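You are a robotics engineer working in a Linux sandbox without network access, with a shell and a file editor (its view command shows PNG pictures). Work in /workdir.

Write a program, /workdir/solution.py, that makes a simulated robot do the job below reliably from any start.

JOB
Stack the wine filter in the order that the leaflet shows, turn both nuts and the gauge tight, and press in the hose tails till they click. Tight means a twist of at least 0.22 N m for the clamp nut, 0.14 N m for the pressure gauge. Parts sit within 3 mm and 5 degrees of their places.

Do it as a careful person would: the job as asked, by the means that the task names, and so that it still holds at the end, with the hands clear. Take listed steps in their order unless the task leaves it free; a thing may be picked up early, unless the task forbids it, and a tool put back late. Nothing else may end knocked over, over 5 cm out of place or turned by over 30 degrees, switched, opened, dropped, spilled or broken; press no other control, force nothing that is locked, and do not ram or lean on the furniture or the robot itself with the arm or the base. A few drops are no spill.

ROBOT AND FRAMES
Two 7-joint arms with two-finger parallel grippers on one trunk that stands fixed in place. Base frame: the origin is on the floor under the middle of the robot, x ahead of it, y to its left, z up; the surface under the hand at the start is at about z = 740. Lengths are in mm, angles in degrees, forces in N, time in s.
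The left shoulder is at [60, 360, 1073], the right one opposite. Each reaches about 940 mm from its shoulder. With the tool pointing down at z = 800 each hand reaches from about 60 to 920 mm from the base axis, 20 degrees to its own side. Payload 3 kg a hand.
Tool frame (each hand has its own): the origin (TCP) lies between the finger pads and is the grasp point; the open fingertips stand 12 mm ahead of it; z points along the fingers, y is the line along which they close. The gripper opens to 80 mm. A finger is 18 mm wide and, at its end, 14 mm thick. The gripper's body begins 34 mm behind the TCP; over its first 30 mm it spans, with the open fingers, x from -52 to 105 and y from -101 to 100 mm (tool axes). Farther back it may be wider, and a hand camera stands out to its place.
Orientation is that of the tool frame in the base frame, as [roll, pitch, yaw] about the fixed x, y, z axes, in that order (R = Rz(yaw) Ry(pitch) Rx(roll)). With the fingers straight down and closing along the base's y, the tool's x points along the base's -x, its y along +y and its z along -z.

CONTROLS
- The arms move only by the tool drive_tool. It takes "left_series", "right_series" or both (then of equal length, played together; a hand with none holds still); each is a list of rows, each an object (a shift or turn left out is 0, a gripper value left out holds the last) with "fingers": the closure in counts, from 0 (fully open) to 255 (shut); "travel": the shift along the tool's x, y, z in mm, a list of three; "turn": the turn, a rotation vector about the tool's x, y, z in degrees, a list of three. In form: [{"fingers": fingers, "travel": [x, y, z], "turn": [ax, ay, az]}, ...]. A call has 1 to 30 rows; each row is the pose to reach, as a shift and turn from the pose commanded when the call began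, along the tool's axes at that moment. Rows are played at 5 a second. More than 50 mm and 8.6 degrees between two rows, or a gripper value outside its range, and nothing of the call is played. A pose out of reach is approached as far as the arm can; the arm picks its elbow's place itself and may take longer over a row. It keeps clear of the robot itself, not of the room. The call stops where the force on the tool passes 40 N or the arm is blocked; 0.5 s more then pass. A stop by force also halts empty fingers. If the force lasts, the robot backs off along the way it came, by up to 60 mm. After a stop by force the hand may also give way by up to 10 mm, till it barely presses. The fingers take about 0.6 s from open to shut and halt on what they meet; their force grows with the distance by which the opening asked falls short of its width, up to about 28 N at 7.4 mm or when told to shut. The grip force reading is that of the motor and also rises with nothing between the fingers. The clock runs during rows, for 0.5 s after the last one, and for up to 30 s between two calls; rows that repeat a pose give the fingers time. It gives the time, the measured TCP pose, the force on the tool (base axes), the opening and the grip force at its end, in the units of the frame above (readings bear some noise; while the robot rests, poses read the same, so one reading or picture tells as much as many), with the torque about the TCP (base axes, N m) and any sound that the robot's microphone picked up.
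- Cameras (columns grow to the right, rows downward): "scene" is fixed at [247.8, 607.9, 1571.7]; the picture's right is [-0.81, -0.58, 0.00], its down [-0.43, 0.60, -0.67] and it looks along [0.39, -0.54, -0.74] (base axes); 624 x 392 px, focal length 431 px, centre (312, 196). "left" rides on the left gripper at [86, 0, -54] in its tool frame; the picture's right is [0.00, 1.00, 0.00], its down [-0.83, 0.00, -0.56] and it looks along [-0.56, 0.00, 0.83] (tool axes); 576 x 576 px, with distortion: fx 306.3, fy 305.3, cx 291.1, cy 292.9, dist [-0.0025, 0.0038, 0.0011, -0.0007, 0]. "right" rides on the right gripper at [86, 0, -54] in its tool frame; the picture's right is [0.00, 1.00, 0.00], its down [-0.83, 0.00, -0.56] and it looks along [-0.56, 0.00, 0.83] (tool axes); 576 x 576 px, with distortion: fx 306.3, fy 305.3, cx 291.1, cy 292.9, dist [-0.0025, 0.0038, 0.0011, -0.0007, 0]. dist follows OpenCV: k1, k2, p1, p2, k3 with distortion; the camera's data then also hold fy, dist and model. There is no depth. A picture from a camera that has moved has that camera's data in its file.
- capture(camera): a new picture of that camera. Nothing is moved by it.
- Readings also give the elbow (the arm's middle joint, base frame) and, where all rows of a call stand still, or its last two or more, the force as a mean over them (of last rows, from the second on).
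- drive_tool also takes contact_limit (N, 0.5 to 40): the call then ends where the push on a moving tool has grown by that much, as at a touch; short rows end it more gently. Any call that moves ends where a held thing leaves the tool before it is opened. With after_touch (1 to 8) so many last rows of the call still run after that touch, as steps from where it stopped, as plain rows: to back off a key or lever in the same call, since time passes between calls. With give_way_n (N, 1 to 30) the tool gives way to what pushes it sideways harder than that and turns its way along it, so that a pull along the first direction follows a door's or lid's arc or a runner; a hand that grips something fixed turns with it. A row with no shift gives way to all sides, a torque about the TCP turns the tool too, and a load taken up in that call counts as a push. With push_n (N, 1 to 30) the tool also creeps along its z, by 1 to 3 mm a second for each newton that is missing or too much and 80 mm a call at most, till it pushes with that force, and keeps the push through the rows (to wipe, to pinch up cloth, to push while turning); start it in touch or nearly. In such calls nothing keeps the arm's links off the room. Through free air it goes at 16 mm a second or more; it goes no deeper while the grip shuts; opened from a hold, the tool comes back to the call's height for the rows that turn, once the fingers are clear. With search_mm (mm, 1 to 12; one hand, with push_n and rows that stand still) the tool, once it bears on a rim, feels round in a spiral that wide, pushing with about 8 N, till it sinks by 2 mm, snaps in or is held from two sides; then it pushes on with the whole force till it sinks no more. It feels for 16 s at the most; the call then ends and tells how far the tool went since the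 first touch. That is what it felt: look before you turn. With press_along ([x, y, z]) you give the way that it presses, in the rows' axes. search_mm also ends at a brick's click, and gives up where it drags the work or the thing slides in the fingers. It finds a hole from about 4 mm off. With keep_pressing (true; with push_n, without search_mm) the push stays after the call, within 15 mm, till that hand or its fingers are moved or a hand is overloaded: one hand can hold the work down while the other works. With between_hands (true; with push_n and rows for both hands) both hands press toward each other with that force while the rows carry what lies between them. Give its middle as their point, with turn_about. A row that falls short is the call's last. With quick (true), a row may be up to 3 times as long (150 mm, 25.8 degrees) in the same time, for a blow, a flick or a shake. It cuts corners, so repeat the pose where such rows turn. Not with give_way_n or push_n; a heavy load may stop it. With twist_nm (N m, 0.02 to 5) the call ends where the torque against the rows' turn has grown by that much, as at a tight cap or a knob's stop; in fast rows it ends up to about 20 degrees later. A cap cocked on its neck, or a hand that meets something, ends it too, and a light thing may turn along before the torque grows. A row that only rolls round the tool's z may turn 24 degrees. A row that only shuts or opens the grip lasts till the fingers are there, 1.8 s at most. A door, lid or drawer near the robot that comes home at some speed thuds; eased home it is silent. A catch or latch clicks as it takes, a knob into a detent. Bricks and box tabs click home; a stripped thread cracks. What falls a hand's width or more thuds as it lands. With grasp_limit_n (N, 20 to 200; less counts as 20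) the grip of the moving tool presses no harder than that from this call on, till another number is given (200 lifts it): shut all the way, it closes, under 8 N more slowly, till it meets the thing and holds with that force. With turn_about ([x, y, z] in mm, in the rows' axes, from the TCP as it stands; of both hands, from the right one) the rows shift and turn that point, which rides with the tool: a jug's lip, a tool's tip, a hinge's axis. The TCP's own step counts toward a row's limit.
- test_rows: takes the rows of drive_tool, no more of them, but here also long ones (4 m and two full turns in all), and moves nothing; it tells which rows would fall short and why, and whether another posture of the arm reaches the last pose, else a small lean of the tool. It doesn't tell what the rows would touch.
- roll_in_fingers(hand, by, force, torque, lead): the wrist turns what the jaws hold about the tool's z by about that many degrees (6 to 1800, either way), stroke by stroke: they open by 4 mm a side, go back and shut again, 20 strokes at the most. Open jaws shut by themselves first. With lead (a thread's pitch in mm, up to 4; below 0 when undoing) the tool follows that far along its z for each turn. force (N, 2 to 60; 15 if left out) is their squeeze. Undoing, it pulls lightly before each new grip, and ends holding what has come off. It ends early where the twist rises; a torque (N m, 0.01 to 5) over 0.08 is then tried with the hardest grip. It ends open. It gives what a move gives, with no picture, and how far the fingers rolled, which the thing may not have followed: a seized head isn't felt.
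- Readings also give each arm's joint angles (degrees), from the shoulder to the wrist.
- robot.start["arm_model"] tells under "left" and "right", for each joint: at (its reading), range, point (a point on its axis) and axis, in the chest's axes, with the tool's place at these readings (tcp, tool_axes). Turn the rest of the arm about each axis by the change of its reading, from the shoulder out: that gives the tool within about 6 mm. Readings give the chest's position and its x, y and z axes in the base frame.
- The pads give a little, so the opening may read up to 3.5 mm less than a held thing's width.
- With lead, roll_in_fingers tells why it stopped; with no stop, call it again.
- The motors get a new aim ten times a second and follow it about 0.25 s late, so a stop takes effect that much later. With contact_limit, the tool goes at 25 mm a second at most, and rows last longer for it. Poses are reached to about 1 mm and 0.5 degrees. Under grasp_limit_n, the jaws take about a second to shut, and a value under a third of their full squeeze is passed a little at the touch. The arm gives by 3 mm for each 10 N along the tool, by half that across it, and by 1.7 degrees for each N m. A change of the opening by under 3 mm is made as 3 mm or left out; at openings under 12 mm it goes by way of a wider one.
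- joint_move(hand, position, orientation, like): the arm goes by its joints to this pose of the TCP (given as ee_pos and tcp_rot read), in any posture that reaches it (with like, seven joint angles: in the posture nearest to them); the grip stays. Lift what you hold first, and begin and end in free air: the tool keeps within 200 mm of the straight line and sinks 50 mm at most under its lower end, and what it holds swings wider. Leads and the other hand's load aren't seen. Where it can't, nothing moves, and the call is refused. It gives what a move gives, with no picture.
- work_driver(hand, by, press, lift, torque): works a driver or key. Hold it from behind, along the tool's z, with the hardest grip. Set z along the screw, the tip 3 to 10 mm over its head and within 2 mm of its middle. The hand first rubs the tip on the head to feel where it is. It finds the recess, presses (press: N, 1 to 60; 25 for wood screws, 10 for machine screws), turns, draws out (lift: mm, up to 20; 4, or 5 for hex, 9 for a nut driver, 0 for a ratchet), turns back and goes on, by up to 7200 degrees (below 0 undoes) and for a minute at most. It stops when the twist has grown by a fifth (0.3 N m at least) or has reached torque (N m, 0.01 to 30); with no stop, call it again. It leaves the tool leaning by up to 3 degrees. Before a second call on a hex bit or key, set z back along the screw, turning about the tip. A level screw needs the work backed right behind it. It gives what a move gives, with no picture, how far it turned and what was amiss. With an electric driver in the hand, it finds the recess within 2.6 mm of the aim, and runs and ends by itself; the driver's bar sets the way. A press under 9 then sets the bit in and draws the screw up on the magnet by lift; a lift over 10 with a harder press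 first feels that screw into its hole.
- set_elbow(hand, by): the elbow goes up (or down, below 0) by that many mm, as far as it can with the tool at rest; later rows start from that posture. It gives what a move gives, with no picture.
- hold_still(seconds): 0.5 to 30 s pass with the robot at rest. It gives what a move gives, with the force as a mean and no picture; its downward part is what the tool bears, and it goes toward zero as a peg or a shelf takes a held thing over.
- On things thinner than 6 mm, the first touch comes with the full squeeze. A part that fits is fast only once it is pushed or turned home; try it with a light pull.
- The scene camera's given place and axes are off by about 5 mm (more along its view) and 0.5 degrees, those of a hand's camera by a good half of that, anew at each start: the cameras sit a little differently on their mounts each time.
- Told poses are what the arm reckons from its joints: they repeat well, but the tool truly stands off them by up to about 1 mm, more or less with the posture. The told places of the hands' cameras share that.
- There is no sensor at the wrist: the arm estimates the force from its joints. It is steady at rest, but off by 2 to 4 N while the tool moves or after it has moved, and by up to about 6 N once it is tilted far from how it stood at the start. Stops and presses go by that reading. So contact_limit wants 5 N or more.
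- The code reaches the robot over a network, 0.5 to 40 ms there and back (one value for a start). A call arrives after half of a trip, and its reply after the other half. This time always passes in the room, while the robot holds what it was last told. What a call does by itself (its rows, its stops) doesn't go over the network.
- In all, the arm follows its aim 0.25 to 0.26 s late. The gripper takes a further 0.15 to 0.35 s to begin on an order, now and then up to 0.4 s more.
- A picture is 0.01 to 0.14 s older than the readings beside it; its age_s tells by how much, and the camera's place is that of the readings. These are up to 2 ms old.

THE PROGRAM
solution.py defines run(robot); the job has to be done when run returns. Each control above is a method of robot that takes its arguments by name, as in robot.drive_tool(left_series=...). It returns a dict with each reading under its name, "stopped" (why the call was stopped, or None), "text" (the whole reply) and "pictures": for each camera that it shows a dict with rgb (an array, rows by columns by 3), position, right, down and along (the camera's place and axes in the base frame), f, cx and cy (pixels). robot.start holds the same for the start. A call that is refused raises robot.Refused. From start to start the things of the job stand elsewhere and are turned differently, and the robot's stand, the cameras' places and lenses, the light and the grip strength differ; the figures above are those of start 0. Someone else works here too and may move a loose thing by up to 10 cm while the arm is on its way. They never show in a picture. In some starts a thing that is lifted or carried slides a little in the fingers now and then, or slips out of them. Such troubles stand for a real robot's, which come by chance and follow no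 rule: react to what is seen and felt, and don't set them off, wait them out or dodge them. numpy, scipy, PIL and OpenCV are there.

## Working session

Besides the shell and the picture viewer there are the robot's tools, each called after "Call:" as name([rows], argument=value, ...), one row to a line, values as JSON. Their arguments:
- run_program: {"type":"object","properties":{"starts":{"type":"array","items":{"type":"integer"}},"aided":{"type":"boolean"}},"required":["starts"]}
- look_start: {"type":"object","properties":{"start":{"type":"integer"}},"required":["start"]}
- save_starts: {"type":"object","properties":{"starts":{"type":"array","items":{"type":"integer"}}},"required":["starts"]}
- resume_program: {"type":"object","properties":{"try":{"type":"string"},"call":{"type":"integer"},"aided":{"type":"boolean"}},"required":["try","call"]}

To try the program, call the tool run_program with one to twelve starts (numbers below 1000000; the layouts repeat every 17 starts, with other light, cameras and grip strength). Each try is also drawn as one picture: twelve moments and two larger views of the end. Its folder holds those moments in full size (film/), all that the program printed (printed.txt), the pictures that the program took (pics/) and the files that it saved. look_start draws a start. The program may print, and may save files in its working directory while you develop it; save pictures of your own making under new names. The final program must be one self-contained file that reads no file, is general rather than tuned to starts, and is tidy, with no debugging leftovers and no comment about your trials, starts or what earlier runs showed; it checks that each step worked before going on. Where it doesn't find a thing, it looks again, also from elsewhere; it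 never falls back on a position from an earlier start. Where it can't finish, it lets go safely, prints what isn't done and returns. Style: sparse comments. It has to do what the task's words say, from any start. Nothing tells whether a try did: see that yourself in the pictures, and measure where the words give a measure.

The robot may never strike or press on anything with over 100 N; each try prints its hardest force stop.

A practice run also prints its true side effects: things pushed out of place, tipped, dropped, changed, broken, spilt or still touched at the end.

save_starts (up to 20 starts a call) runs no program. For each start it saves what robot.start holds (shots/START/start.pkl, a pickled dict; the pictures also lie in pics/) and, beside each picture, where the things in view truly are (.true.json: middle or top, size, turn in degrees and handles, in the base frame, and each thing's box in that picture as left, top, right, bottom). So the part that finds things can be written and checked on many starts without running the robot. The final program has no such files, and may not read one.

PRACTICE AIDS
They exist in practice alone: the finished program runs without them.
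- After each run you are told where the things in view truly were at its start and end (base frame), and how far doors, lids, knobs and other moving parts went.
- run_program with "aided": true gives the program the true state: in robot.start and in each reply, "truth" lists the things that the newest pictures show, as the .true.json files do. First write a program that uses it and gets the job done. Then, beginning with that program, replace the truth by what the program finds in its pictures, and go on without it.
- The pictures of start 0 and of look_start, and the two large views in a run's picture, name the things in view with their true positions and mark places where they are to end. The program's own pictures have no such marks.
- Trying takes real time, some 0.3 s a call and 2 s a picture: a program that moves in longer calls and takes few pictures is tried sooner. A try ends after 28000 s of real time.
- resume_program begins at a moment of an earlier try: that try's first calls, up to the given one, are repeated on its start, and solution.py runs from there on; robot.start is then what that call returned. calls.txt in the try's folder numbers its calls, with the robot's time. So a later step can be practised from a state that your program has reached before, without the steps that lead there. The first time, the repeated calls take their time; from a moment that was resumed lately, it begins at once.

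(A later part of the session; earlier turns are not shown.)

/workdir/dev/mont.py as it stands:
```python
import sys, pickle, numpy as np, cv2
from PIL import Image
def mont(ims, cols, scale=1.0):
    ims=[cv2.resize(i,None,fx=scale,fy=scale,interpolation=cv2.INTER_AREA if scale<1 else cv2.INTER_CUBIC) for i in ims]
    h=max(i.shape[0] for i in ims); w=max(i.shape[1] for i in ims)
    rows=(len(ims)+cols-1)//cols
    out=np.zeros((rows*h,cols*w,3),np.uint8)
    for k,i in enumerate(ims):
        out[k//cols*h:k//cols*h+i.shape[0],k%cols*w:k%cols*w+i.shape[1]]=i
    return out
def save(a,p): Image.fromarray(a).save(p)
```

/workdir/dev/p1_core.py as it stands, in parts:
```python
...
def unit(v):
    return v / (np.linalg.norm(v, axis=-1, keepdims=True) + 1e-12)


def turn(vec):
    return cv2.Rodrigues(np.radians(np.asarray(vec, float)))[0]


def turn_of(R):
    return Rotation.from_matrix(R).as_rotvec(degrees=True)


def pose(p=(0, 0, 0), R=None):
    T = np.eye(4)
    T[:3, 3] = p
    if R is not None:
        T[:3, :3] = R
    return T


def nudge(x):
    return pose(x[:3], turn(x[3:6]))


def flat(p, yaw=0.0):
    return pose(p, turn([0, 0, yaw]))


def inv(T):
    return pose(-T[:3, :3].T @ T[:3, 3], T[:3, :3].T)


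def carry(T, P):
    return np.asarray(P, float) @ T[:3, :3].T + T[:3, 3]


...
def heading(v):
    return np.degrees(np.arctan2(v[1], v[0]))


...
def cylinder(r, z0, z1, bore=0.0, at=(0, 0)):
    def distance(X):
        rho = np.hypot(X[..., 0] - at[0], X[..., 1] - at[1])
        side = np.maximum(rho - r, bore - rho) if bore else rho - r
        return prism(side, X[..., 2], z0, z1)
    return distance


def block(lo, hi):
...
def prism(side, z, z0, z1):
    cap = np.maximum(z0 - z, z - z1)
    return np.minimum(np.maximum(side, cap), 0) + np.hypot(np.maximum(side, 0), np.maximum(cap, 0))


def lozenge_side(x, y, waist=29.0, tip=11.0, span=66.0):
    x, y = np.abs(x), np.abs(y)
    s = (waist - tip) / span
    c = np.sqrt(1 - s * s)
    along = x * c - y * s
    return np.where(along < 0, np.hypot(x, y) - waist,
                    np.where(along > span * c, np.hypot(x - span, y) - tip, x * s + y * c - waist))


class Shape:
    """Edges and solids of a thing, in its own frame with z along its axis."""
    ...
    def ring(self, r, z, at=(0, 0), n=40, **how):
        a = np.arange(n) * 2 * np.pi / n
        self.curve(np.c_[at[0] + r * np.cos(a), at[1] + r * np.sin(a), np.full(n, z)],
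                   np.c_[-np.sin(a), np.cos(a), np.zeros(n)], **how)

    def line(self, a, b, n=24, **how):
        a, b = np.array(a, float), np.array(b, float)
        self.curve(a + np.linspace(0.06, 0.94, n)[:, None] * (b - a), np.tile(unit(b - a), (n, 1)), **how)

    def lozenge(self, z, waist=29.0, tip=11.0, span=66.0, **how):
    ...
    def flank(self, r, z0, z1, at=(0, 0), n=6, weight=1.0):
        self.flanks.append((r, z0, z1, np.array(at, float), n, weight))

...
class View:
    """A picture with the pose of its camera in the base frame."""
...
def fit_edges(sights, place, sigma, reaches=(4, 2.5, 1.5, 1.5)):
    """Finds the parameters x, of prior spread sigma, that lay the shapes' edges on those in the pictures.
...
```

Call:
run_program(starts=[0])

```text
start 0: the program ran to its end; ended at 43 s after 51 calls; force stops 0; side effects: none; picture: runs/005_start0/film.png
truly, at the start (base frame, mm): white filter disc middle [601.0, -385.0, 759.0], turned -90.0 degrees; blue filter plate middle [548.0, 311.0, 747.0], turned 15.0 degrees; white filter disc middle [664.0, -350.0, 759.0], turned -90.0 degrees; yellow filter plate middle [762.0, 24.0, 747.0], turned -90.0 degrees; black filter disc middle [601.0, -455.0, 759.0], turned -90.0 degrees; blue filter plate middle [542.0, 131.0, 747.0], turned 38.0 degrees; brown filter disc middle [601.0, -315.0, 759.0], turned -90.0 degrees; yellow filter plate middle [731.0, 376.0, 747.0], turned -104.0 degrees; brown filter disc middle [664.0, -420.0, 759.0], turned -90.0 degrees; head plate middle [796.0, -181.0, 753.0], turned -95.0 degrees; spacer middle [742.0, -420.0, 753.0], turned -162.0 degrees; spacer middle [854.0, -355.0, 748.0], turned 146.0 degrees; clamp nut middle [616.0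, -611.0, 750.0], turned 69.0 degrees; clamp nut middle [508.0, -421.0, 750.0], turned -66.0 degrees; pressure gauge middle [746.0, -517.0, 760.0], turned 180.0 degrees; red hose tail middle [520.0, -287.0, 751.0], turned 16.0 degrees
truly, at the end (base frame, mm): white filter disc middle [601.0, -385.0, 759.0], turned -90.0 degrees; blue filter plate middle [548.0, 311.0, 747.0], turned 15.0 degrees; white filter disc middle [664.0, -350.0, 759.0], turned -90.0 degrees; yellow filter plate middle [762.0, 24.0, 747.0], turned -90.0 degrees; black filter disc middle [601.0, -455.0, 759.0], turned -90.0 degrees; blue filter plate middle [542.0, 131.0, 747.0], turned 38.0 degrees; brown filter disc middle [601.0, -315.0, 759.0], turned -90.0 degrees; yellow filter plate middle [731.0, 376.0, 747.0], turned -104.0 degrees; brown filter disc middle [664.0, -420.0, 759.0], turned -90.0 degrees; head plate middle [796.0, -181.0, 753.0], turned -95.0 degrees; spacer middle [742.0, -420.0, 753.0], turned -162.0 degrees; spacer middle [854.0, -355.0, 748.0], turned 146.0 degrees; clamp nut middle [616.0, -611.0, 750.0], turned 69.0 degrees; clamp nut middle [508.0, -421.0, 750.0], turned -66.0 degrees; pressure gauge middle [746.0, -517.0, 760.0], turned 180.0 degrees; red hose tail middle [520.0, -287.0, 751.0], turned 16.0 degrees
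2.2, 0.9] [0.27, 0.21, 0.09] None
hold t 28.8 err [-0.2 -0.3  0. ] [0.  0.  0.2] F [0.6, -2.1, 0.8] [0.26, 0.2, 0.08] None
touch t 30.4 err [-0.5 -0.4 10.8] [-0.09 -0.05  0.2 ] F [0.3, -1.0, 0.8] [0.22, 0.16, 0.09] stopped in row 1 (right hand): the force on the tool changed by as much as was asked; the commanded pose now lies on the row's line, as far along as the tool got
time: 30.4
left_ee_pos: [589.5, -35.3, 1041.4]
left_tcp_rot: [180.0, 0.0, 180.0]
left_contact_force: [-1.8, 2.2, -0.4]
left_torque: [-0.15, -0.13, 0.09]
left_gripper_width: 80.0
left_finger_force: 0.0
left_joint angles: [30.0, 21.2, 7.9, 94.3, -3.1, 64.7, 38.7]
left_elbow: [220.0, 254.9, 1338.1]
right_ee_pos: [449.5, -250.4, 752.8]
right_tcp_rot: [-179.9, 0.0, -149.2]
right_contact_force: [0.3, -1 [ 449.5 -250.4  752.8]
hold t 31.4 err [-0.5 -0.3 10.7] [0.  0.  0.2] F [0.1, -0.9, 0.9] [0.24, 0.14, 0.1] None
[ 449.5 -250.3  752.7]
null t 32.1 err [-0.5 -0.3 10.8] [0.  0.  0.2] F [0.4, -1.0, 0.9] [0.24, 0.17, 0.1] None
[ 449.5 -250.3  752.8]
up t 33.0 err [-0.6 -0.2 11.1] [0.  0.  0.2] F [-0.8, -1.0, 0.3] [0.27, 0.01, 0.19] None
[ 449.4 -250.2  763.1]
up t 34.1 err [ 0.4 -0.1 -0.6] [ 0.05 -0.09  0.2 ] F [0.6, -0.4, 0.9] [0.11, 0.21, 0.06] None
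50 35.3 64.0 0.2
100 36.2 49.1 0.2
150 37.4 33.1 0.0
200 38.3 17.2 0.0
230 39.4 8.2 0.0
255 40.6 0.0 22.0
0 41.9 80.0 0.0
[850, -360, 752] {'stopped': None, 'every row is in reach': '', 'pictures': {}} every row is in reach
[870, -360, 752] {'stopped': None, 'right hand would fall short': 'row 1 (row 1: the arm is stretched; short by 12.0 mm and 1.0 degrees; no clear posture reaches the last pose from here; it does with the tool turned by [0.0, -30.0, 0.0] degrees about the base axes)', 'pictures': {}} right hand would fall short: row 1 (row 1: the arm is stretched; short by 12.0 mm and 1.0 degrees; no clear posture reaches the last pose from here; it does with the tool turned by [0.0, -30.0, 0.0] degrees about the base axes)
[900, -360, 754] {'stopped': None, 'every row is in reach': '', 'pictures': {}} every row is in reach
[920, -360, 754] {'stopped': None, 'every row is in reach': '', 'pictures': {}} every row is in reach
[930, -360, 754] {'stopped': None, 'every row is in reach': '', 'pictures': {}} every row is in reach
[940, -360, 754] {'stopped': None, 'every row is in reach': '', 'pictures': {}} every row is in reach
[945, -360, 754] {'stopped': None, 'every row is in reach': '', 'pictures': {}} every row is in reach
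real 34.90121793746948
```

```bash
cd /workdir; head -28 runs/005_start0/printed.txt
```

```text
go t 1.8 err [-0.1  0.5 -0.5] [-0.22 -0.01 -0.1 ] F [-0.3, -0.2, 1.2] [0.24, 0.05, 0.09] None
hold t 2.8 err [0.1 0.2 0. ] [ 0.   0.  -0.2] F [-0.2, -0.2, 1.1] [0.2, 0.04, 0.07] None
hold t 3.8 err [0.  0.2 0. ] [ 0.   0.  -0.2] F [-0.3, -0.1, 1.2] [0.19, 0.04, 0.08] None
hold t 4.8 err [0.  0.2 0. ] [ 0.   0.  -0.2] F [-0.3, -0.1, 1.1] [0.19, 0.03, 0.07] None
step x t 5.6 err [-0.3  0.2  0. ] [ 0.   0.  -0.2] F [-0.3, -0.2, 1.0] [0.19, 0.03, 0.07] None
step x t 6.3 err [-0.1 -0.7  0. ] [ 0.   0.  -0.2] F [-0.1, -0.2, 1.3] [0.2, 0.11, 0.08] None
step x t 7.1 err [-0.5 -0.6  0. ] [ 0.   0.  -0.2] F [-0.2, -0.2, 1.2] [0.19, 0.1, 0.08] None
step x t 7.8 err [ 0.3  0.  -0.3] [ 0.   0.  -0.2] F [-0.3, -0.2, 1.2] [0.19, 0.11, 0.09] None
step x t 8.5 err [-0.1  0.  -0.2] [ 0.   0.  -0.2] F [-0.2, -0.3, 1.2] [0.2, 0.11, 0.09] None
step -x t 9.3 err [ 0.2  0.  -0.2] [ 0.   0.  -0.2] F [-0.3, -0.2, 1.2] [0.19, 0.1, 0.08] None
step -x t 10.0 err [ 0.5  0.  -0.2] [ 0.   0.  -0.2] F [-0.2, -0.1, 1.2] [0.18, 0.11, 0.09] None
step -x t 10.7 err [-0.1 -0.7  0. ] [ 0.05 -0.09 -0.2 ] F [-0.2, -0.5, 1.1] [0.21, 0.11, 0.06] None
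step -x t 11.5 err [ 0.2 -0.7  0. ] [ 0.   0.  -0.2] F [-0.2, -0.3, 1.1] [0.21, 0.12, 0.06] None
step -x t 12.2 err [-0.1  0.1  0. ] [ 0.   0.  -0.2] F [-0.2, -0.4, 1.0] [0.22, 0.11, 0.11] None
step y t 12.9 err [ 0.  -0.2  0.1] [ 0.   0.  -0.2] F [-0.2, -0.4, 0.9] [0.22, 0.11, 0.11] None
step y t 13.7 err [-0.1 -0.5  0.1] [ 0.   0.  -0.2] F [-0.2, -0.4, 1.1] [0.22, 0.12, 0.11] None
step y t 14.4 err [-0.1 -0.8  0.1] [ 0.   0.  -0.2] F [-0.1, -0.4, 0.9] [0.22, 0.13, 0.11] None
step y t 15.1 err [ 0.5  0.6 -0.1] [-0.09 -0.05 -0.2 ] F [-0.4, -0.4, 1.1] [0.2, 0.1, 0.13] None
step -y t 15.9 err [ 0.5  0.8 -0.1] [ 0.   0.  -0.2] F [-0.6, -0.5, 1.0] [0.22, 0.08, 0.12] None
step -y t 16.6 err [ 0.2 -0.5  0. ] [ 0.   0.  -0.2] F [-0.5, -0.5, 1.0] [0.12, 0.08, 0.07] None
step -y t 17.3 err [ 0.2 -0.1  0. ] [ 0.   0.  -0.2] F [-0.6, -0.5, 1.0] [0.12, 0.06, 0.07] None
step -y t 18.1 err [ 0.2  0.2 -0.1] [ 0.   0.  -0.2] F [-0.6, -0.5, 1.0] [0.12, 0.06, 0.07] None
yaw t 18.8 err [0.2 0.3 0. ] [0.  0.  0.1] F [-0.5, -0.3, 1.1] [0.08, 0.07, 0.03] None
yaw t 19.5 err [0.2 0.2 0. ] [ 0.   0.  -0.1] F [-0.6, -0.3, 1.0] [0.07, 0.07, 0.03] None
yaw t 20.3 err [0.2 0.2 0. ] [0.  0.  0.3] F [-0.6, -0.4, 0.7] [0.04, 0.1, 0.06] None
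down t 21.0 err [-0.5 -0.2  0.2] [-0.09 -0.05  0.2 ] F [-0.5, -0.2, 0.6] [0.16, 0.13, 0.1] None
down t 21.7 err [-0.1 -0.1 -0.3] [0.  0.  0.2] F [-0.4, -0.5, 0.3] [0.18, 0.06, 0.15] None
down t 22.5 err [-0.2  0.  -0.3] [-0.09 -0.05  0.2 ] F [-0.3, -0.5, 0.5] [0.17, 0.08, 0.18] None
```

```bash
cd /workdir; cat > dev/p2_shapes.py <<'E'
# ---------------------------------------------------------------- the kit

ROD_SPAN, ROD_TOP = 65.0, 138.0
DECK, FIRST_TOP, RECESS = 16.0, 30.0, 4.2
PLATE, HEAD, HEAD_BOSS = 14.5, 14.2, 25.7
PORT_AT, PORT_TOP = {"red": (-65.0, 52.0), "green": (-65.0, -52.0)}, 29.0
GROOVES = (7.45, 13.5, 19.5)


def turned_part(*sections):
    shape = Shape()
    for r, z0, z1, weight in sections:
        shape.solids.append(cylinder(r, z0, z1))
        shape.flank(r, z0, z1, n=int(2 + (z1 - z0) / 2), weight=weight)
    return shape


def disc_shape():
    shape = Shape()
    shape.ring(23.5, 4.3, n=64)
    shape.ring(23.5, 0.2, n=64, weight=0.6)
    shape.solids.append(cylinder(23.5, 0, 4.5))
    return shape


def plate_shape(head=False):
    shape, top = Shape(), HEAD if head else PLATE
    shape.lozenge(top)
    shape.lozenge(0.2, weight=0.6)
    for x in (-ROD_SPAN, ROD_SPAN):
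        shape.ring(4.45, top, (x, 0), 16)
    shape.solids.append(lambda X: prism(lozenge_side(X[..., 0], X[..., 1]), X[..., 2], 0, top - (not head) * RECESS))
    if head:
        shape.ring(11.9, HEAD_BOSS, n=30)
        shape.ring(5.3, HEAD_BOSS, n=20)
        shape.flank(11.9, top, HEAD_BOSS)
        shape.solids.append(cylinder(11.9, 0, HEAD_BOSS))
    else:
        shape.ring(24.4, top, weight=0.5)
        for r in GROOVES:
            shape.ring(r, top - RECESS, n=30, dark=True)
        shape.solids.append(lambda X: prism(np.maximum(lozenge_side(X[..., 0], X[..., 1]),
                                                       24.4 - np.hypot(X[..., 0], X[..., 1])), X[..., 2], 0, top))
    return shape


def spacer_shape():
    shape = turned_part((11, 0, 15.7, 1))
    for z in (0.4, 15.5):
        shape.ring(11, z)
        shape.ring(4.55, z, n=24)
    return shape


def nut_shape():
    shape = turned_part((8.4, 0, 8.5, 1), (16, 8.5, 20, 0.5))
    shape.ring(16, 19.8, weight=0.6)
    shape.ring(16, 8.8, weight=0.6)
    shape.ring(4.8, 20, n=24)
    shape.ring(8.4, 0, n=24)
    shape.ring(4.3, 0, n=16)
    return shape


def gauge_shape():
    shape = turned_part((4.65, 0, 9, 1), (8, 9, 19, 0.4), (20, 19, 39, 1))
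    shape.ring(20, 19.2, n=48)
    shape.ring(20, 38.4, n=48)
    shape.ring(3.7, 0, n=12)
    return shape


def tail_shape():
    shape = turned_part((5.6, 0, 11.3, 1), (10.8, 11.3, 29, 1), (4.8, 29, 50, 0.7))
    shape.ring(10.8, 11.3)
    shape.ring(10.8, 29)
    shape.ring(4.9, 0, n=14)
    shape.ring(4.1, 50, n=14)
    return shape


def base_shape(grooves=True):
    shape = Shape()
    for side, port in zip((1, -1), PORT_AT.values()):
        shape.ring(17.75, DECK, port)
        shape.ring(11.85, PORT_TOP, port, 30, weight=0.5)
        shape.ring(5.85, PORT_TOP, port, 20, weight=0.5)
        shape.flank(3.95, 35, ROD_TOP - 3, (0, side * ROD_SPAN), 24, 0.6)
        shape.line((-89.5, side * 94, DECK), (45.3, side * 94, DECK), weight=0.5)
        shape.solids += [cylinder(12, DECK, PORT_TOP, at=port), cylinder(4, DECK, ROD_TOP, at=(0, side * ROD_SPAN))]
    for x in (-89.5, 45.3):
        shape.line((x, -94, DECK), (x, 94, DECK), weight=0.5)
    if grooves:
        for r in GROOVES:
            shape.ring(r, FIRST_TOP - 3.6, n=30, dark=True)
    shape.solids += [block((-89.5, -94, 0), (45.3, 94, DECK)),
                     lambda X: prism(np.maximum(lozenge_side(X[..., 1], X[..., 0]),
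                                                24.4 - np.hypot(X[..., 0], X[..., 1])), X[..., 2], 0, FIRST_TOP)]
    return shape


def hand_shape(opening):
    """The fingers and the body, in the tool's frame."""
    shape, y = Shape(), opening / 2
    for s in (1, -1):
        for x, y0, y1, z0, z1 in ((9.5, 0, 14.5, -8, 12), (10, 5, 19, -18, -8), (11, 10, 26, -38, -18)):
            ys = sorted((s * (y + y0), s * (y + y1)))
            shape.solids.append(block((-x, ys[0], z0), (x, ys[1], z1)))
    shape.solids.append(block((-24, -102, -100), (24, 102, -36)))
    return shape


E
sed -i 's/waist=29.0, tip=11.0, span=66.0/waist=29.0, tip=12.0, span=65.0/' dev/p1_core.py
cat > dev/lib1.py <<'E'
import time, os, pickle
np.set_printoptions(precision=2,suppress=True,linewidth=170)
DOWN = np.diag([-1., 1, -1])
def down(yaw=0, pitch=0): return turn([0,0,yaw]) @ turn([0,pitch,0]) @ DOWN
def told(p):
    M=np.array([p['right'],p['down'],p['along']]).T; u,_,v=np.linalg.svd(M); return pose(p['position'],u@v)
class A:
    def __init__(s, robot, side):
        s.robot, s.side, s.last = robot, side, dict(robot.start); s.aim = s.T; s.doubt = 0.3
        s.told0 = inv(s.T) @ told(robot.start['pictures'][side]) if side in robot.start['pictures'] else None
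    @property
    def T(s): return pose(s.last[s.side+'_ee_pos'], Rotation.from_euler('xyz', s.last[s.side+'_tcp_rot'], degrees=True).as_matrix())
    def call(s, name, tag=None, **kw):
        r = getattr(s.robot, name)(**kw); s.last.update(r)
        if tag or r['stopped']:
            extra = {k: v for k, v in r.items() if not k.startswith(('left_', 'right_', 'chest', 'text', 'pict', 'time', 'stopped', 'left j', 'right j'))}
            print(tag, 't', r['time'], s.T[:3,3], 'err', s.T[:3,3]-s.aim[:3,3], 'F', r[s.side+'_contact_force'], r[s.side+'_torque'], 'w', r[s.side+'_gripper_width'], r[s.side+'_finger_force'], (r['stopped'] or '')[:130], extra or '')
        return r
    def sync(s): s.aim = s.T; s.doubt = 1
    def go(s, p, R=None, n=None, hold=0, tag=None, fingers=None, **kw):
        R = s.aim[:3,:3] if R is None else R
        D = inv(s.aim) @ pose(p, R); d, w = D[:3,3], turn_of(D[:3,:3])
        n = n or int(max(1, np.ceil(np.linalg.norm(d)/45), np.ceil(np.linalg.norm(w)/8)))
        rows = [dict(travel=list(d*min(k+1,n)/n), turn=list(w*min(k+1,n)/n)) for k in range(n+hold)]
        if fingers is not None:
            for r in rows: r['fingers'] = fingers
        a0 = s.aim; s.aim = pose(p, R)
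        r = s.call('drive_tool', tag, **{s.side+'_series': rows}, **kw)
        if r['stopped']:
            u = unit(s.aim[:3,3]-a0[:3,3]); s.aim[:3,3] += u*((s.T[:3,3]-s.aim[:3,3])@u)
        return r
    def by(s, d, **kw): return s.go(s.aim[:3,3]+d, **kw)
    def grip(s, w, tag='grip', **kw): return s.call('drive_tool', tag, **{s.side+'_series': [dict(fingers=int(round(255*(1-w/80))))]}, **kw)
    def look(s, cal=np.zeros(6)):
        p = s.robot.capture(camera=s.side)['pictures'][s.side]; v = View(p, told(p)@nudge(cal)); v.tool = told(p)@inv(s.told0); v.open = s.last[s.side+'_gripper_width']; return v
def locate(v, shape, T, sigma, extra=(), reaches=(6,4,2.5,1.5,1.5)):
    bl = [(hand_shape(v.open), inv(v.T)@v.tool)] + [(sh, inv(v.T)@t) for sh, t in extra]
    x, sd, met = fit_edges([(v, shape, bl)], lambda x: [inv(v.T)@T@nudge(x)], sigma, reaches)
    print('  fit', x, sd, np.round(met,2)); return T@nudge(x)
E
cat > dev/e4.py <<'E'
def run(robot):
    L, R = A(robot,'left'), A(robot,'right'); cal=np.array([-0.45,0.3,-0.6,-0.08,0.24,-0.16])
    L.go([400,500,1050], down(20))
    B = flat([663.2,-48,740.3])
    R.go([601,-383,830], down(0), fingers=80); 
    R.go([601,-383,830], down(-90)); R.go([601,-383,800], hold=3)
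    v = R.look(cal); D = locate(v, disc_shape(), flat([601,-383,757.3]), [2,2,.5,.2,.2,.01])
    R.go(D[:3,3]+[0,0,12.3+1.7], n=3, hold=2, tag='at disc'); R.grip(43)
    R.by([0,0,170], tag='lift'); 
    R.go([663.2,-48,930], down(45)); R.go([663.2,-48,792], hold=3, tag='hover')
    v = R.look(cal); H = locate(v, disc_shape(), flat(R.T[:3,3]-[0,0,14]), [1,1,1,1,1,.01])
    B2 = locate(v, base_shape(), B, [1,1,1,.05,.05,.3], [(disc_shape(), H)])
    R.by(np.r_[(B2[:3,3]-H[:3,3])[:2]+(v.tool[:2,3]-R.aim[:2,3]),-5]); R.by([0,0,-12], contact_limit=6, tag='disc down')
    R.grip(53); R.by([0,0,25]); R.look(); R.by([0,0,130], fingers=0)
    R.go([795.5,-178.7,930], down(85-16)); R.go([795.5,-178.7,800], hold=3)
    v = R.look(cal); P = locate(v, plate_shape(True), flat([795.5,-178.7,740.3],85.2), [2,2,.5,.1,.1,1])
    yaw = heading(P[:3,0])
    R.go(P[:3,3]+[0,0,14.5], down(yaw-16), n=3, hold=2, tag='at plate'); R.grip(0); G = inv(R.T)@P
    R.by([0,0,170], tag='lift')
    goal = B@flat([0,0,ROD_TOP+4],90)
    t = goal@inv(G); R.go(t[:3,3]+[0,0,25], t[:3,:3]); R.go(t[:3,3], hold=4, tag='hover')
    for k in range(2):
        v = R.look(cal); H = locate(v, plate_shape(True), v.tool@G, [1,1,.5,1,1,1]); G = inv(v.tool)@H
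        B2 = locate(v, base_shape(False), B, [1,1,.5,.05,.05,.3], [(plate_shape(True), H)])
        goal = B2@flat([0,0,ROD_TOP+3],90); t = goal@inv(G); print('miss', (inv(goal)@H)[:3,3], turn_of((inv(goal)@H)[:3,:3]))
        R.go(t[:3,3], t[:3,:3], hold=4, tag='align')
    R.by([0,0,-15], n=6, contact_limit=7, tag='thread'); R.look()
    R.by([0,0,-45], n=9, contact_limit=12, tag='slide'); R.look()
    R.by([0,0,-58], n=12, contact_limit=12, tag='slide'); R.look()
    R.grip(66); R.by([0,0,150], n=6, tag='out', contact_limit=15); R.look()
E
cat dev/p1_core.py dev/p2_shapes.py dev/lib1.py dev/e4.py > solution.py
```

```text
(no output)
```

Call:
run_program(starts=[0])

```text
start 0: the program ran to its end; ended at 51 s after 38 calls; force stops 0; side effects: none; picture: runs/006_start0/film.png
truly, at the start (base frame, mm): white filter disc middle [601.0, -385.0, 759.0], turned -90.0 degrees; blue filter plate middle [548.0, 311.0, 747.0], turned 15.0 degrees; white filter disc middle [664.0, -350.0, 759.0], turned -90.0 degrees; yellow filter plate middle [762.0, 24.0, 747.0], turned -90.0 degrees; black filter disc middle [601.0, -455.0, 759.0], turned -90.0 degrees; blue filter plate middle [542.0, 131.0, 747.0], turned 38.0 degrees; brown filter disc middle [601.0, -315.0, 759.0], turned -90.0 degrees; yellow filter plate middle [731.0, 376.0, 747.0], turned -104.0 degrees; brown filter disc middle [664.0, -420.0, 759.0], turned -90.0 degrees; head plate middle [796.0, -181.0, 753.0], turned -95.0 degrees; spacer middle [742.0, -420.0, 753.0], turned -162.0 degrees; spacer middle [854.0, -355.0, 748.0], turned 146.0 degrees; clamp nut middle [616.0, -611.0, 750.0], turned 69.0 degrees; clamp nut middle [508.0, -421.0, 750.0], turned -66.0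 degrees; pressure gauge middle [746.0, -517.0, 760.0], turned 180.0 degrees; red hose tail middle [520.0, -287.0, 751.0], turned 16.0 degrees
truly, at the end (base frame, mm): blue filter plate middle [548.0, 311.0, 747.0], turned 15.0 degrees; white filter disc middle [664.0, -350.0, 759.0], turned -90.0 degrees; yellow filter plate middle [762.0, 24.0, 747.0], turned -90.0 degrees; black filter disc middle [601.0, -455.0, 759.0], turned -90.0 degrees; blue filter plate middle [542.0, 131.0, 747.0], turned 38.0 degrees; brown filter disc middle [601.0, -315.0, 759.0], turned -90.0 degrees; yellow filter plate middle [731.0, 376.0, 747.0], turned -104.0 degrees; brown filter disc middle [664.0, -420.0, 759.0], turned -90.0 degrees; head plate middle [663.0, -50.0, 785.0], turned -90.0 degrees; spacer middle [742.0, -420.0, 753.0], turned -162.0 degrees; spacer middle [854.0, -355.0, 748.0], turned 146.0 degrees; clamp nut middle [616.0, -611.0, 750.0], turned 69.0 degrees; clamp nut middle [508.0, -421.0, 750.0], turned -66.0 degrees; pressure gauge middle [746.0, -517.0, 760.0], turned 180.0 degrees; red hose tail middle [520.0, -287.0, 751.0], turned 16.0 degrees; green hose tail middle [859.0, -481.0, 751.0], turned 108.0 degrees
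[0.06 0.06 0.11 0.04 0.05 0.05] [0.65]
disc down t 21.1 [664.  -47.8 785.3] err [-0.51 -0.54 10.3 ] F [-1.1, 0.0, 0.6] [0.12, 0.08, 0.13] w 45.6 18.6 stopped in row 1 (right hand): the force on the tool changed by as much as was asked; the commanded pose now lies on the row's lin 
grip t 22.6 [664.  -47.8 785.3] err [-0.51 -0.54  0.  ] F [-0.9, 0.1, 0.4] [0.11, 0.04, 0.1] w 52.6 0.1  
  fit [-0.47 -0.79  0.08 -0.01 -0.01 -0.12] [0.11 0.08 0.16 0.1  0.09 0.1 ] [0.67]
at plate t 29.4 [ 796.2 -179.2  754.6] err [-0.05  0.04 -0.28] F [-1.4, -0.5, 0.5] [0.23, -0.02, 0.03] w 79.6 0.1  
grip t 31.0 [ 796.2 -179.1  754.8] err [-0.05  0.14 -0.08] F [-1.7, -0.3, 0.7] [0.22, -0.07, 0.05] w 57.7 28.7  
lift t 32.4 [ 795.6 -179.2  924. ] err [-0.65  0.04 -0.88] F [0.1, -0.6, -2.6] [0.25, 0.19, 0.16] w 57.7 28.0  
hover t 35.6 [662.9 -47.7 896.5] err [-0.24  0.17 -0.22] F [0.2, 0.6, -2.2] [-0.02, 0.21, 0.07] w 57.7 27.8  
  fit [-0.74  1.15  0.42 -0.32 -0.17 -0.02] [0.08 0.07 0.07 0.2  0.09 0.08] [0.62]
  fit [-0.06  0.37  0.75  0.    0.01 -0.06] [0.11 0.12 0.29 0.05 0.05 0.1 ] [0.72]
miss [-0.1  -0.06  0.38] [-0.35 -0.24  0.08]
align t 37.2 [663.9 -47.3 895.6] err [-0.44 -0.57 -0.44] F [0.1, 0.7, -2.2] [-0.03, 0.09, 0.08] w 57.7 28.0  
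  fit [-0.03  0.02  0.03 -0.   -0.    0.01] [0.08 0.07 0.08 0.2  0.09 0.08] [0.61]
  fit [ 0.21  0.13  0.72  0.01  0.01 -0.08] [0.11 0.13 0.29 0.05 0.05 0.11] [0.71]
miss [ 0.44 -0.82 -0.24] [0.04 0.06 0.09]
align t 38.9 [663.9 -47.3 895.6] err [-0.74 -0.36 -0.38] F [0.3, 0.8, -2.2] [-0.03, 0.1, 0.08] w 57.7 27.8  
thread t 40.2 [664.5 -46.8 892.7] err [-0.14  0.14 11.72] F [0.2, 0.6, -1.4] [-0.09, 0.17, 0.08] w 57.7 28.1 stopped in row 4 (right hand): the force on the tool changed by as much as was asked; the commanded pose now lies on the row's lin 
slide t 41.3 [664.3 -47.  892.3] err [-0.34 -0.06 44.6 ] F [-0.9, 0.2, -0.1] [-0.01, 0.21, 0.05] w 57.7 28.4 stopped in row 3 (right hand): the force on the tool changed by as much as was asked; the commanded pose now lies on the row's lin 
slide t 42.5 [664.3 -47.3 891.9] err [-0.34 -0.36 57.6 ] F [-1.5, 0.2, -0.1] [-0.08, 0.26, 0.08] w 57.7 28.1 stopped in row 3 (right hand): the force on the tool changed by as much as was asked; the commanded pose now lies on the row's lin 
grip t 44.0 [664.3 -47.3 892. ] err [-0.34 -0.36  0.1 ] F [0.0, 1.2, 0.4] [-0.1, 0.26, 0.05] w 65.9 0.1  
out t 50.5 [ 663.4  -47.3 1041.8] err [-1.24 -0.36 -0.1 ] F [-0.8, -0.9, 0.2] [0.22, 0.03, -0.02] w 65.9 0.0
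```

```bash
cd /workdir; head -8 runs/006_start0/printed.txt; cat runs/006_start0/calls.txt | tr '\n' ';'; python3 - <<'E'
import sys,glob; sys.path.insert(0,'dev')
from mont import *
fs=sorted(glob.glob('runs/006_start0/pics/*.png'))[3:]
ims=[np.array(Image.open(f).convert('RGB'))[::-1,::-1][20:470,63:513] for f in fs]
save(mont([ims[i] for i in (0,1,2,3,4,6,8,9)],4),'view/a.png')
E
```

```text
  fit [ 0.57  0.12  0.18 -0.07 -0.01 -0.  ] [0.08 0.23 0.24 0.18 0.19 0.01] [0.9]
at disc t 10.8 [ 601.  -382.9  770.9] err [-0.57 -0.02 -0.58] F [-0.8, 1.1, 0.6] [0.09, 0.06, 0.16] w 55.0 0.0  
grip t 11.9 [ 601.  -382.9  771. ] err [-0.57 -0.02 -0.48] F [-0.8, 1.0, 0.7] [0.1, 0.06, 0.15] w 45.6 18.1  
lift t 13.2 [ 601.2 -383.3  941.3] err [-0.37 -0.42 -0.18] F [0.7, -0.2, -0.3] [0.13, 0.19, 0.09] w 45.6 18.5  
hover t 19.2 [663.3 -48.4 791.8] err [ 0.1 -0.4 -0.2] F [-1.0, 0.6, 0.4] [-0.03, 0.01, 0.03] w 45.6 18.9  
  fit [-0.89 -0.36  1.31  1.62 -2.27  0.  ] [0.37 0.35 0.39 0.39 0.46 0.01] [0.6]
  fit [-0.36 -0.06  1.98 -0.01  0.01  0.08] [0.06 0.06 0.11 0.04 0.05 0.05] [0.65]
disc down t 21.1 [664.  -47.8 785.3] err [-0.51 -0.54 10.3 ] F [-1.1, 0.0, 0.6] [0.12, 0.08, 0.13] w 45.6 18.6 stopped in row 1 (right hand): the force on the tool changed by as much as was asked; the commanded pose now lies on the row's lin 
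1 3.2 s drive_tool;2 4.9 s drive_tool;3 7.8 s drive_tool;4 9.2 s drive_tool;5 9.2 s capture;6 10.8 s drive_tool;7 11.9 s drive_tool;8 13.2 s drive_tool;9 17.3 s drive_tool;10 19.2 s drive_tool;11 19.3 s capture;12 20.1 s drive_tool;13 21.1 s drive_tool;14 22.6 s drive_tool;15 23.3 s drive_tool;16 23.4 s capture;17 24.5 s drive_tool;18 26.0 s drive_tool;19 27.8 s drive_tool;20 27.8 s capture;21 29.4 s drive_tool;22 31.0 s drive_tool;23 32.4 s drive_tool;24 34.0 s drive_tool;25 35.6 s drive_tool;26 35.6 s capture;27 37.2 s drive_tool;28 37.2 s capture;29 38.9 s drive_tool;30 40.2 s drive_tool;31 40.2 s capture;32 41.3 s drive_tool;33 41.3 s capture;34 42.5 s drive_tool;35 42.5 s capture;36 44.0 s drive_tool;37 50.5 s drive_tool;38 50.5 s capture;
```

View /workdir/view/a.png

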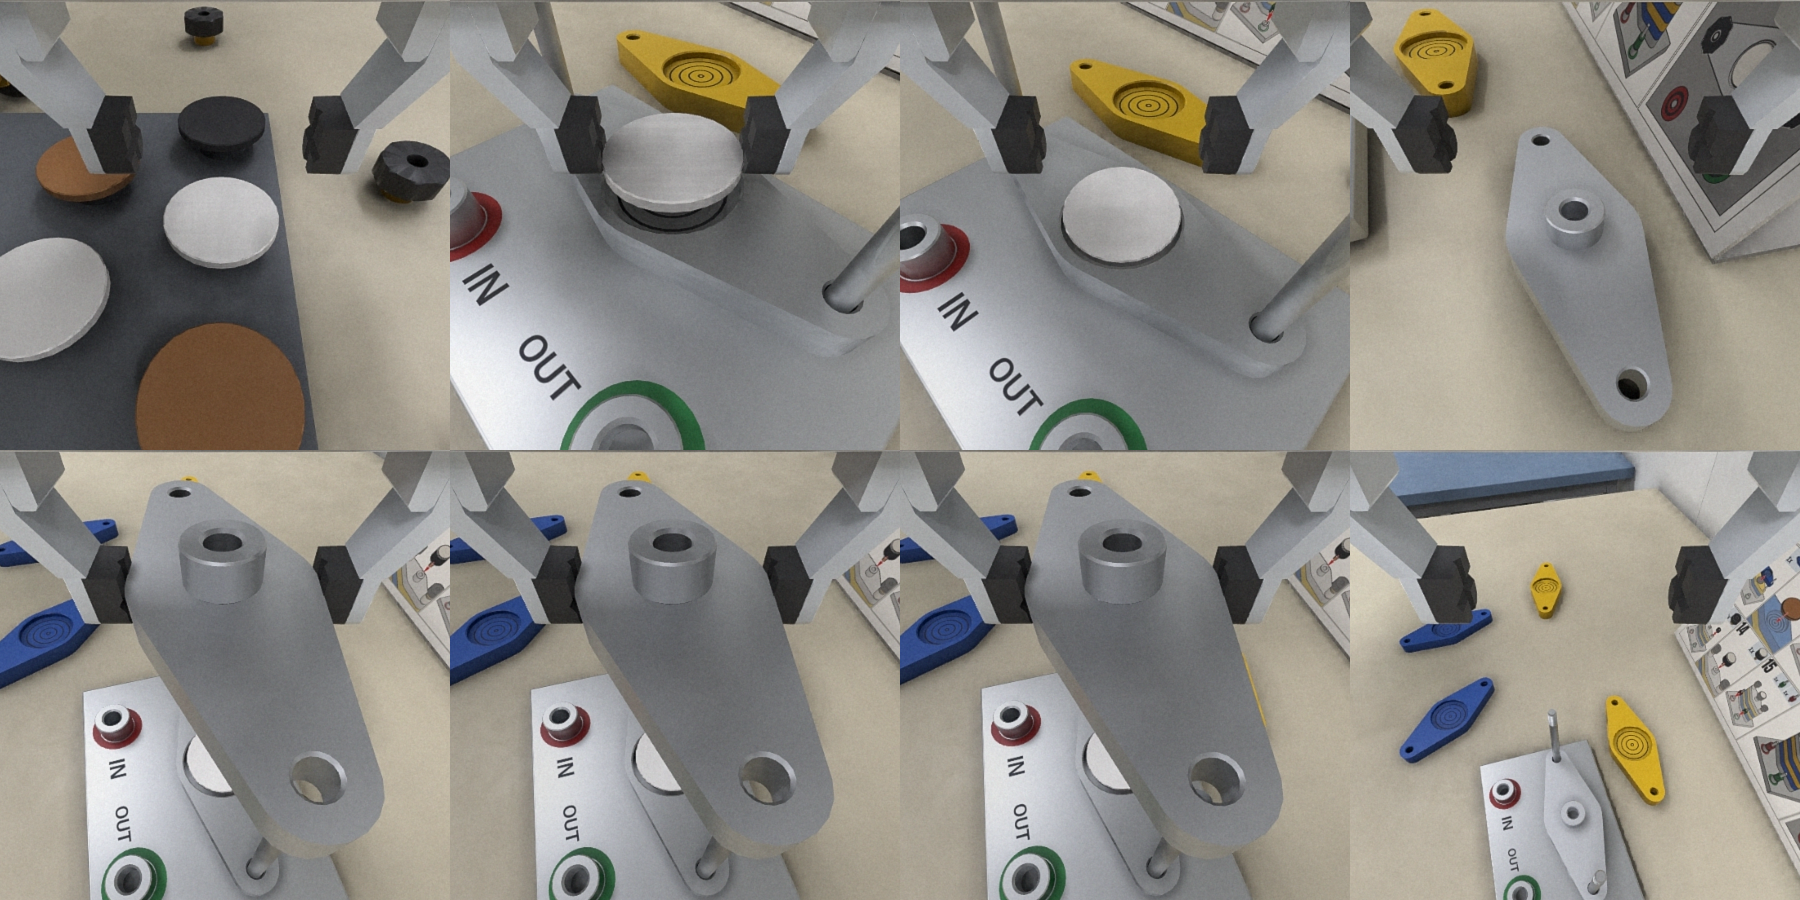

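```bash
cd /workdir; cat > dev/e5.py <<'E'
def run(robot):
    R = A(robot,'right')
    p0 = np.array([664.3,-47.6,896.0]); R0=R.aim[:3,:3].copy()
    for off in ((0,0),(0,1.0),(1.5,-1),(-2,0.5),(0,0)):
        R.go(p0+[*off,0], R0, hold=3, tag='start %s'%(off,))
        r=R.call('drive_tool','search',right_series=[dict(travel=[0,0,0])]*2,push_n=8,search_mm=3); print('   ', r['text'].split('\n')[-1][:200] if not r['stopped'] else r['stopped']); R.sync()
        print(turn_of(R.T[:3,:3]@R0.T))
        if off==(0,0): robot.capture(camera='right')
        if R.T[2,3]<850:
            R.by([0,0,-(R.T[2,3]-780)], n=6, contact_limit=12, tag='slide'); 
            if off==(0,0): robot.capture(camera='right')
        R.go([*R.aim[:2,3],896], n=8, tag='up')
E
cat dev/p1_core.py dev/p2_shapes.py dev/lib1.py dev/e5.py > solution.py
```

```text
(no output)
```

Call:
resume_program(try="006_start0", call=29)

```text
start 0: the program ran to its end; ended at 94 s after 19 calls; force stops 0; side effects: filter head is still touched; picture: runs/007_start0/film.png
truly, at the start (base frame, mm): white filter disc middle [601.0, -385.0, 759.0], turned -90.0 degrees; blue filter plate middle [548.0, 311.0, 747.0], turned 15.0 degrees; white filter disc middle [664.0, -350.0, 759.0], turned -90.0 degrees; yellow filter plate middle [762.0, 24.0, 747.0], turned -90.0 degrees; black filter disc middle [601.0, -455.0, 759.0], turned -90.0 degrees; blue filter plate middle [542.0, 131.0, 747.0], turned 38.0 degrees; brown filter disc middle [601.0, -315.0, 759.0], turned -90.0 degrees; yellow filter plate middle [731.0, 376.0, 747.0], turned -104.0 degrees; brown filter disc middle [664.0, -420.0, 759.0], turned -90.0 degrees; head plate middle [796.0, -181.0, 753.0], turned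 -95.0 degrees; spacer middle [742.0, -420.0, 753.0], turned -162.0 degrees; spacer middle [854.0, -355.0, 748.0], turned 146.0 degrees; clamp nut middle [616.0, -611.0, 750.0], turned 69.0 degrees; clamp nut middle [508.0, -421.0, 750.0], turned -66.0 degrees; pressure gauge middle [746.0, -517.0, 760.0], turned 180.0 degrees; red hose tail middle [520.0, -287.0, 751.0], turned 16.0 degrees
truly, at the end (base frame, mm): white filter disc middle [664.0, -49.0, 769.0], turned 46.0 degrees; blue filter plate middle [548.0, 311.0, 747.0], turned 15.0 degrees; white filter disc middle [664.0, -350.0, 759.0], turned -90.0 degrees; yellow filter plate middle [762.0, 24.0, 747.0], turned -90.0 degrees; black filter disc middle [601.0, -455.0, 759.0], turned -90.0 degrees; blue filter plate middle [542.0, 131.0, 747.0], turned 38.0 degrees; brown filter disc middle [601.0, -315.0, 759.0], turned -90.0 degrees; yellow filter plate middle [731.0, 376.0, 747.0], turned -104.0 degrees; brown filter disc middle [664.0, -420.0, 759.0], turned -90.0 degrees; head plate middle [664.0, -49.0, 893.0], turned -90.0 degrees; spacer middle [742.0, -420.0, 753.0], turned -162.0 degrees; spacer middle [854.0, -355.0, 748.0], turned 146.0 degrees; clamp nut middle [616.0, -611.0, 750.0], turned 69.0 degrees; clamp nut middle [508.0, -421.0, 750.0], turned -66.0 degrees; red hose tail middle [520.0, -287.0, 751.0], turned 16.0 degrees; green hose tail middle [859.0, -481.0, 751.0], turned 108.0 degrees
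stopped in row 2 (right hand): it sank and bears again, or is held from two sides; the commanded pose is now the measured one {'the right tool went since the first touch': [0.0, 0.7, -0.6]}
    stopped in row 2 (right hand): it sank and bears again, or is held from two sides; the commanded pose is now the measured one
[-0.04 -0.51  1.2 ]
up t 54.3 [666.3 -47.8 889.1] err [-0.6 -0.3 -6.9] F [-0.3, 0.2, -19.5] [0.17, 0.05, 0.21] w 57.7 27.2  
start (1.5, -1) t 55.6 [666.8 -47.8 890.2] err [ 1.   0.8 -5.8] F [2.1, 2.4, -18.5] [0.16, 0.03, 0.34] w 57.7 27.2  
search t 61.8 [669.  -47.1 886.4] err [ 3.2  1.5 -9.6] F [-1.8, -0.7, -5.1] [0.0, 0.22, -0.02] w 57.7 26.9 stopped in row 2 (right hand): it sank and bears again, or is held from two sides; the commanded pose is now the measured one {'the right tool went since the first touch': [1.5, 0.3, -0.4]}
    stopped in row 2 (right hand): it sank and bears again, or is held from two sides; the commanded pose is now the measured one
[-0.24 -0.45 -2.4 ]
up t 63.9 [669.  -47.4 889.1] err [ 0.  -0.3 -6.9] F [0.5, 1.3, -19.1] [0.08, 0.32, 0.05] w 57.7 27.3  
start (-2, 0.5) t 65.2 [664.2 -47.4 890.4] err [ 1.9 -0.3 -5.6] F [3.9, -0.7, -18.9] [0.1, 0.06, 0.34] w 57.7 26.4  
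search t 73.3 [669.2 -46.4 886.4] err [ 6.9  0.7 -9.6] F [-3.6, -1.3, -9.3] [0.05, 0.09, -0.09] w 57.7 27.0 stopped in row 2 (right hand): it sank and bears again, or is held from two sides; the commanded pose is now the measured one {'the right tool went since the first touch': [3.6, 0.4, -0.2]}
    stopped in row 2 (right hand): it sank and bears again, or is held from two sides; the commanded pose is now the measured one
[ 0.56 -1.23 -3.2 ]
up t 75.4 [668.8 -46.8 888.8] err [-0.4 -0.4 -7.2] F [0.2, 1.9, -20.2] [0.08, 0.12, 0.17] w 57.7 27.4  
start (0, 0) t 76.8 [664.4 -46.7 890.5] err [ 0.1  0.9 -5.5] F [3.6, 2.5, -19.4] [0.09, 0.01, 0.35] w 57.7 27.4  
search t 89.9 [664.3 -45.6 815.2] err [  0.    2.  -80.8] F [0.3, 1.4, -1.4] [0.03, 0.09, 0.41] w 57.7 27.7  {'the right tool went since the first touch': [-1.3, 0.5, -71.4]}
    chest axes: [[1.0, 0.0, 0.0], [0.0, 1.0, 0.0], [0.0, 0.0, 1.0]]
[-4.9   3.31  1.19]
slide t 91.8 [664.2 -45.7 791.6] err [-0.1 -0.1 11.6] F [-0.4, 1.8, -1.9] [-0.03, 0.07, 0.38] w 57.7 27.6 stopped in row 6 (right hand): the force on the tool changed by as much as was asked; the commanded pose now lies on the row's lin 
up t 94.1 [664.7 -45.7 896. ] err [ 0.4 -0.1  0. ] F [-0.3, 0.5, -2.0] [0.01, 0.05, 0.0] w 57.7 27.6
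```

```bash
cd /workdir; head -12 runs/007_start0/printed.txt | cut -c1-330; python3 - <<'E'
import sys,glob; sys.path.insert(0,'dev')
from mont import *
fs=sorted(glob.glob('runs/007_start0/pics/*right.png'))
print(fs)
ims=[np.array(Image.open(f).convert('RGB'))[::-1,::-1] for f in fs]
save(mont(ims[-3:],3),'view/a.png')
E
```

```text
start (0, 0) t 40.2 [665.4 -47.6 895.9] err [ 1.1  0.  -0.1] F [0.2, 0.9, -2.0] [-0.13, 0.11, 0.06] w 57.7 27.4  
search t 43.6 [663.7 -48.8 884.4] err [ -0.6  -1.2 -11.6] F [-1.5, 0.5, -1.5] [0.11, 0.04, 0.24] w 57.7 27.7 stopped in row 2 (right hand): it sank and bears again, or is held from two sides; the commanded pose is now the measured one {'the right tool went since the first touch': [-1.7, -1.4, -8.5]}
    stopped in row 2 (right hand): it sank and bears again, or is held from two sides; the commanded pose is now the measured one
[1.47 0.42 0.4 ]
up t 45.7 [664.3 -49.5 889.2] err [ 0.6 -0.7 -6.8] F [1.3, -0.9, -22.3] [0.07, 0.01, 0.23] w 57.7 27.9  
start (0, 1.0) t 47.1 [665.6 -48.5 889.6] err [ 1.3 -1.9 -6.4] F [1.1, -3.6, -21.2] [0.14, 0.02, 0.22] w 57.7 27.3  
search t 52.2 [666.9 -47.5 885.8] err [  2.6  -0.9 -10.2] F [-2.9, -2.6, -5.1] [0.01, -0.02, 0.05] w 57.7 27.5 stopped in row 2 (right hand): it sank and bears again, or is held from two sides; the commanded pose is now the measured one {'the right tool went since the first touch': [0.0, 0.7, -0.6]}
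    stopped in row 2 (right hand): it sank and bears again, or is held from two sides; the commanded pose is now the measured one
[-0.04 -0.51  1.2 ]
up t 54.3 [666.3 -47.8 889.1] err [-0.6 -0.3 -6.9] F [-0.3, 0.2, -19.5] [0.17, 0.05, 0.21] w 57.7 27.2  
start (1.5, -1) t 55.6 [666.8 -47.8 890.2] err [ 1.   0.8 -5.8] F [2.1, 2.4, -18.5] [0.16, 0.03, 0.34] w 57.7 27.2  
search t 61.8 [669.  -47.1 886.4] err [ 3.2  1.5 -9.6] F [-1.8, -0.7, -5.1] [0.0, 0.22, -0.02] w 57.7 26.9 stopped in row 2 (right hand): it sank and bears again, or is held from two sides; the commanded pose is now the measured one {'the right tool went since the first touch': [1.5, 0.3, -0.4]}
['runs/007_start0/pics/040_right.png', 'runs/007_start0/pics/057_right.png', 'runs/007_start0/pics/059_right.png']
```

View /workdir/view/a.png

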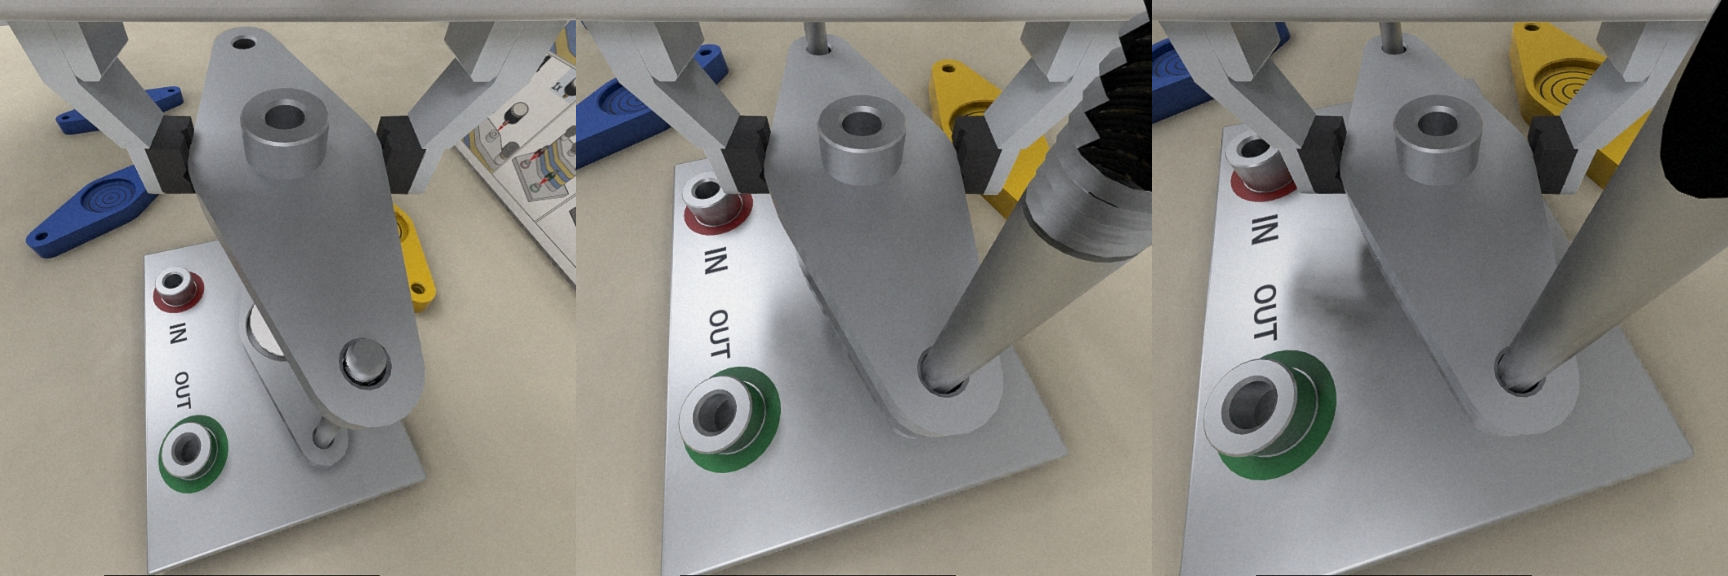

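```bash
cd /workdir; cat > dev/e6.py <<'E'
CAM = np.array([86., 0, -54])
def run(robot):
    L, R = A(robot,'left'), A(robot,'right'); log=[]
    def view(arm, pt, dist, yaw, pitch, off=25):
        Rr = down(yaw, pitch); a=np.radians(off)
        p = np.array(pt, float) - Rr @ (CAM + np.array([-np.sin(a),0,np.cos(a)])*dist)
        arm.go(p, turn([0,0,(yaw+arm.yaw)/2])@turn([0,pitch,0])@DOWN) if abs(yaw-arm.yaw)>100 else None
        arm.yaw=yaw
        arm.go(p, Rr, hold=4); rd=dict(arm.last); pic=robot.capture(camera=arm.side)['pictures'][arm.side]
        rd.pop('pictures'); rd.pop('arm_model',None)
        log.append(dict(side=arm.side,aim=arm.aim.copy(),T=arm.T,pic=pic,rd=rd))
        print(arm.side,yaw,pitch,(inv(arm.T)@told(pic))[:3,3], told(pic)[:3,3]-carry(arm.T,CAM), turn_of(told(pic)[:3,:3]@(arm.T@arm.told0)[:3,:3].T))
    L.yaw=R.yaw=0
    L.go([400,500,1050], down(20))
    for yaw,pitch,dist in ((0,0,230),(45,0,225),(90,0,225),(135,0,225),(180,0,240),(90,-25,240),(40,-30,240),(0,-45,240),(-45,-25,240),(-70,0,225),(0,0,330)):
        view(R,[640,-50,790],dist,yaw,pitch,24)
    R.go([400,-500,1050], down(-20))
    for yaw,pitch,dist in ((0,0,230),(-45,0,225),(-90,0,225),(-135,0,225),(-90,-25,240),(-40,-30,240),(0,-45,240),(40,-25,240),(60,0,225),(0,0,330)):
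        view(L,[640,-50,790],dist,yaw,pitch,24)
    pickle.dump((robot.start,log),open('log.pkl','wb'))
E
cat dev/p1_core.py dev/p2_shapes.py dev/lib1.py dev/e6.py > solution.py
```

```text
(no output)
```

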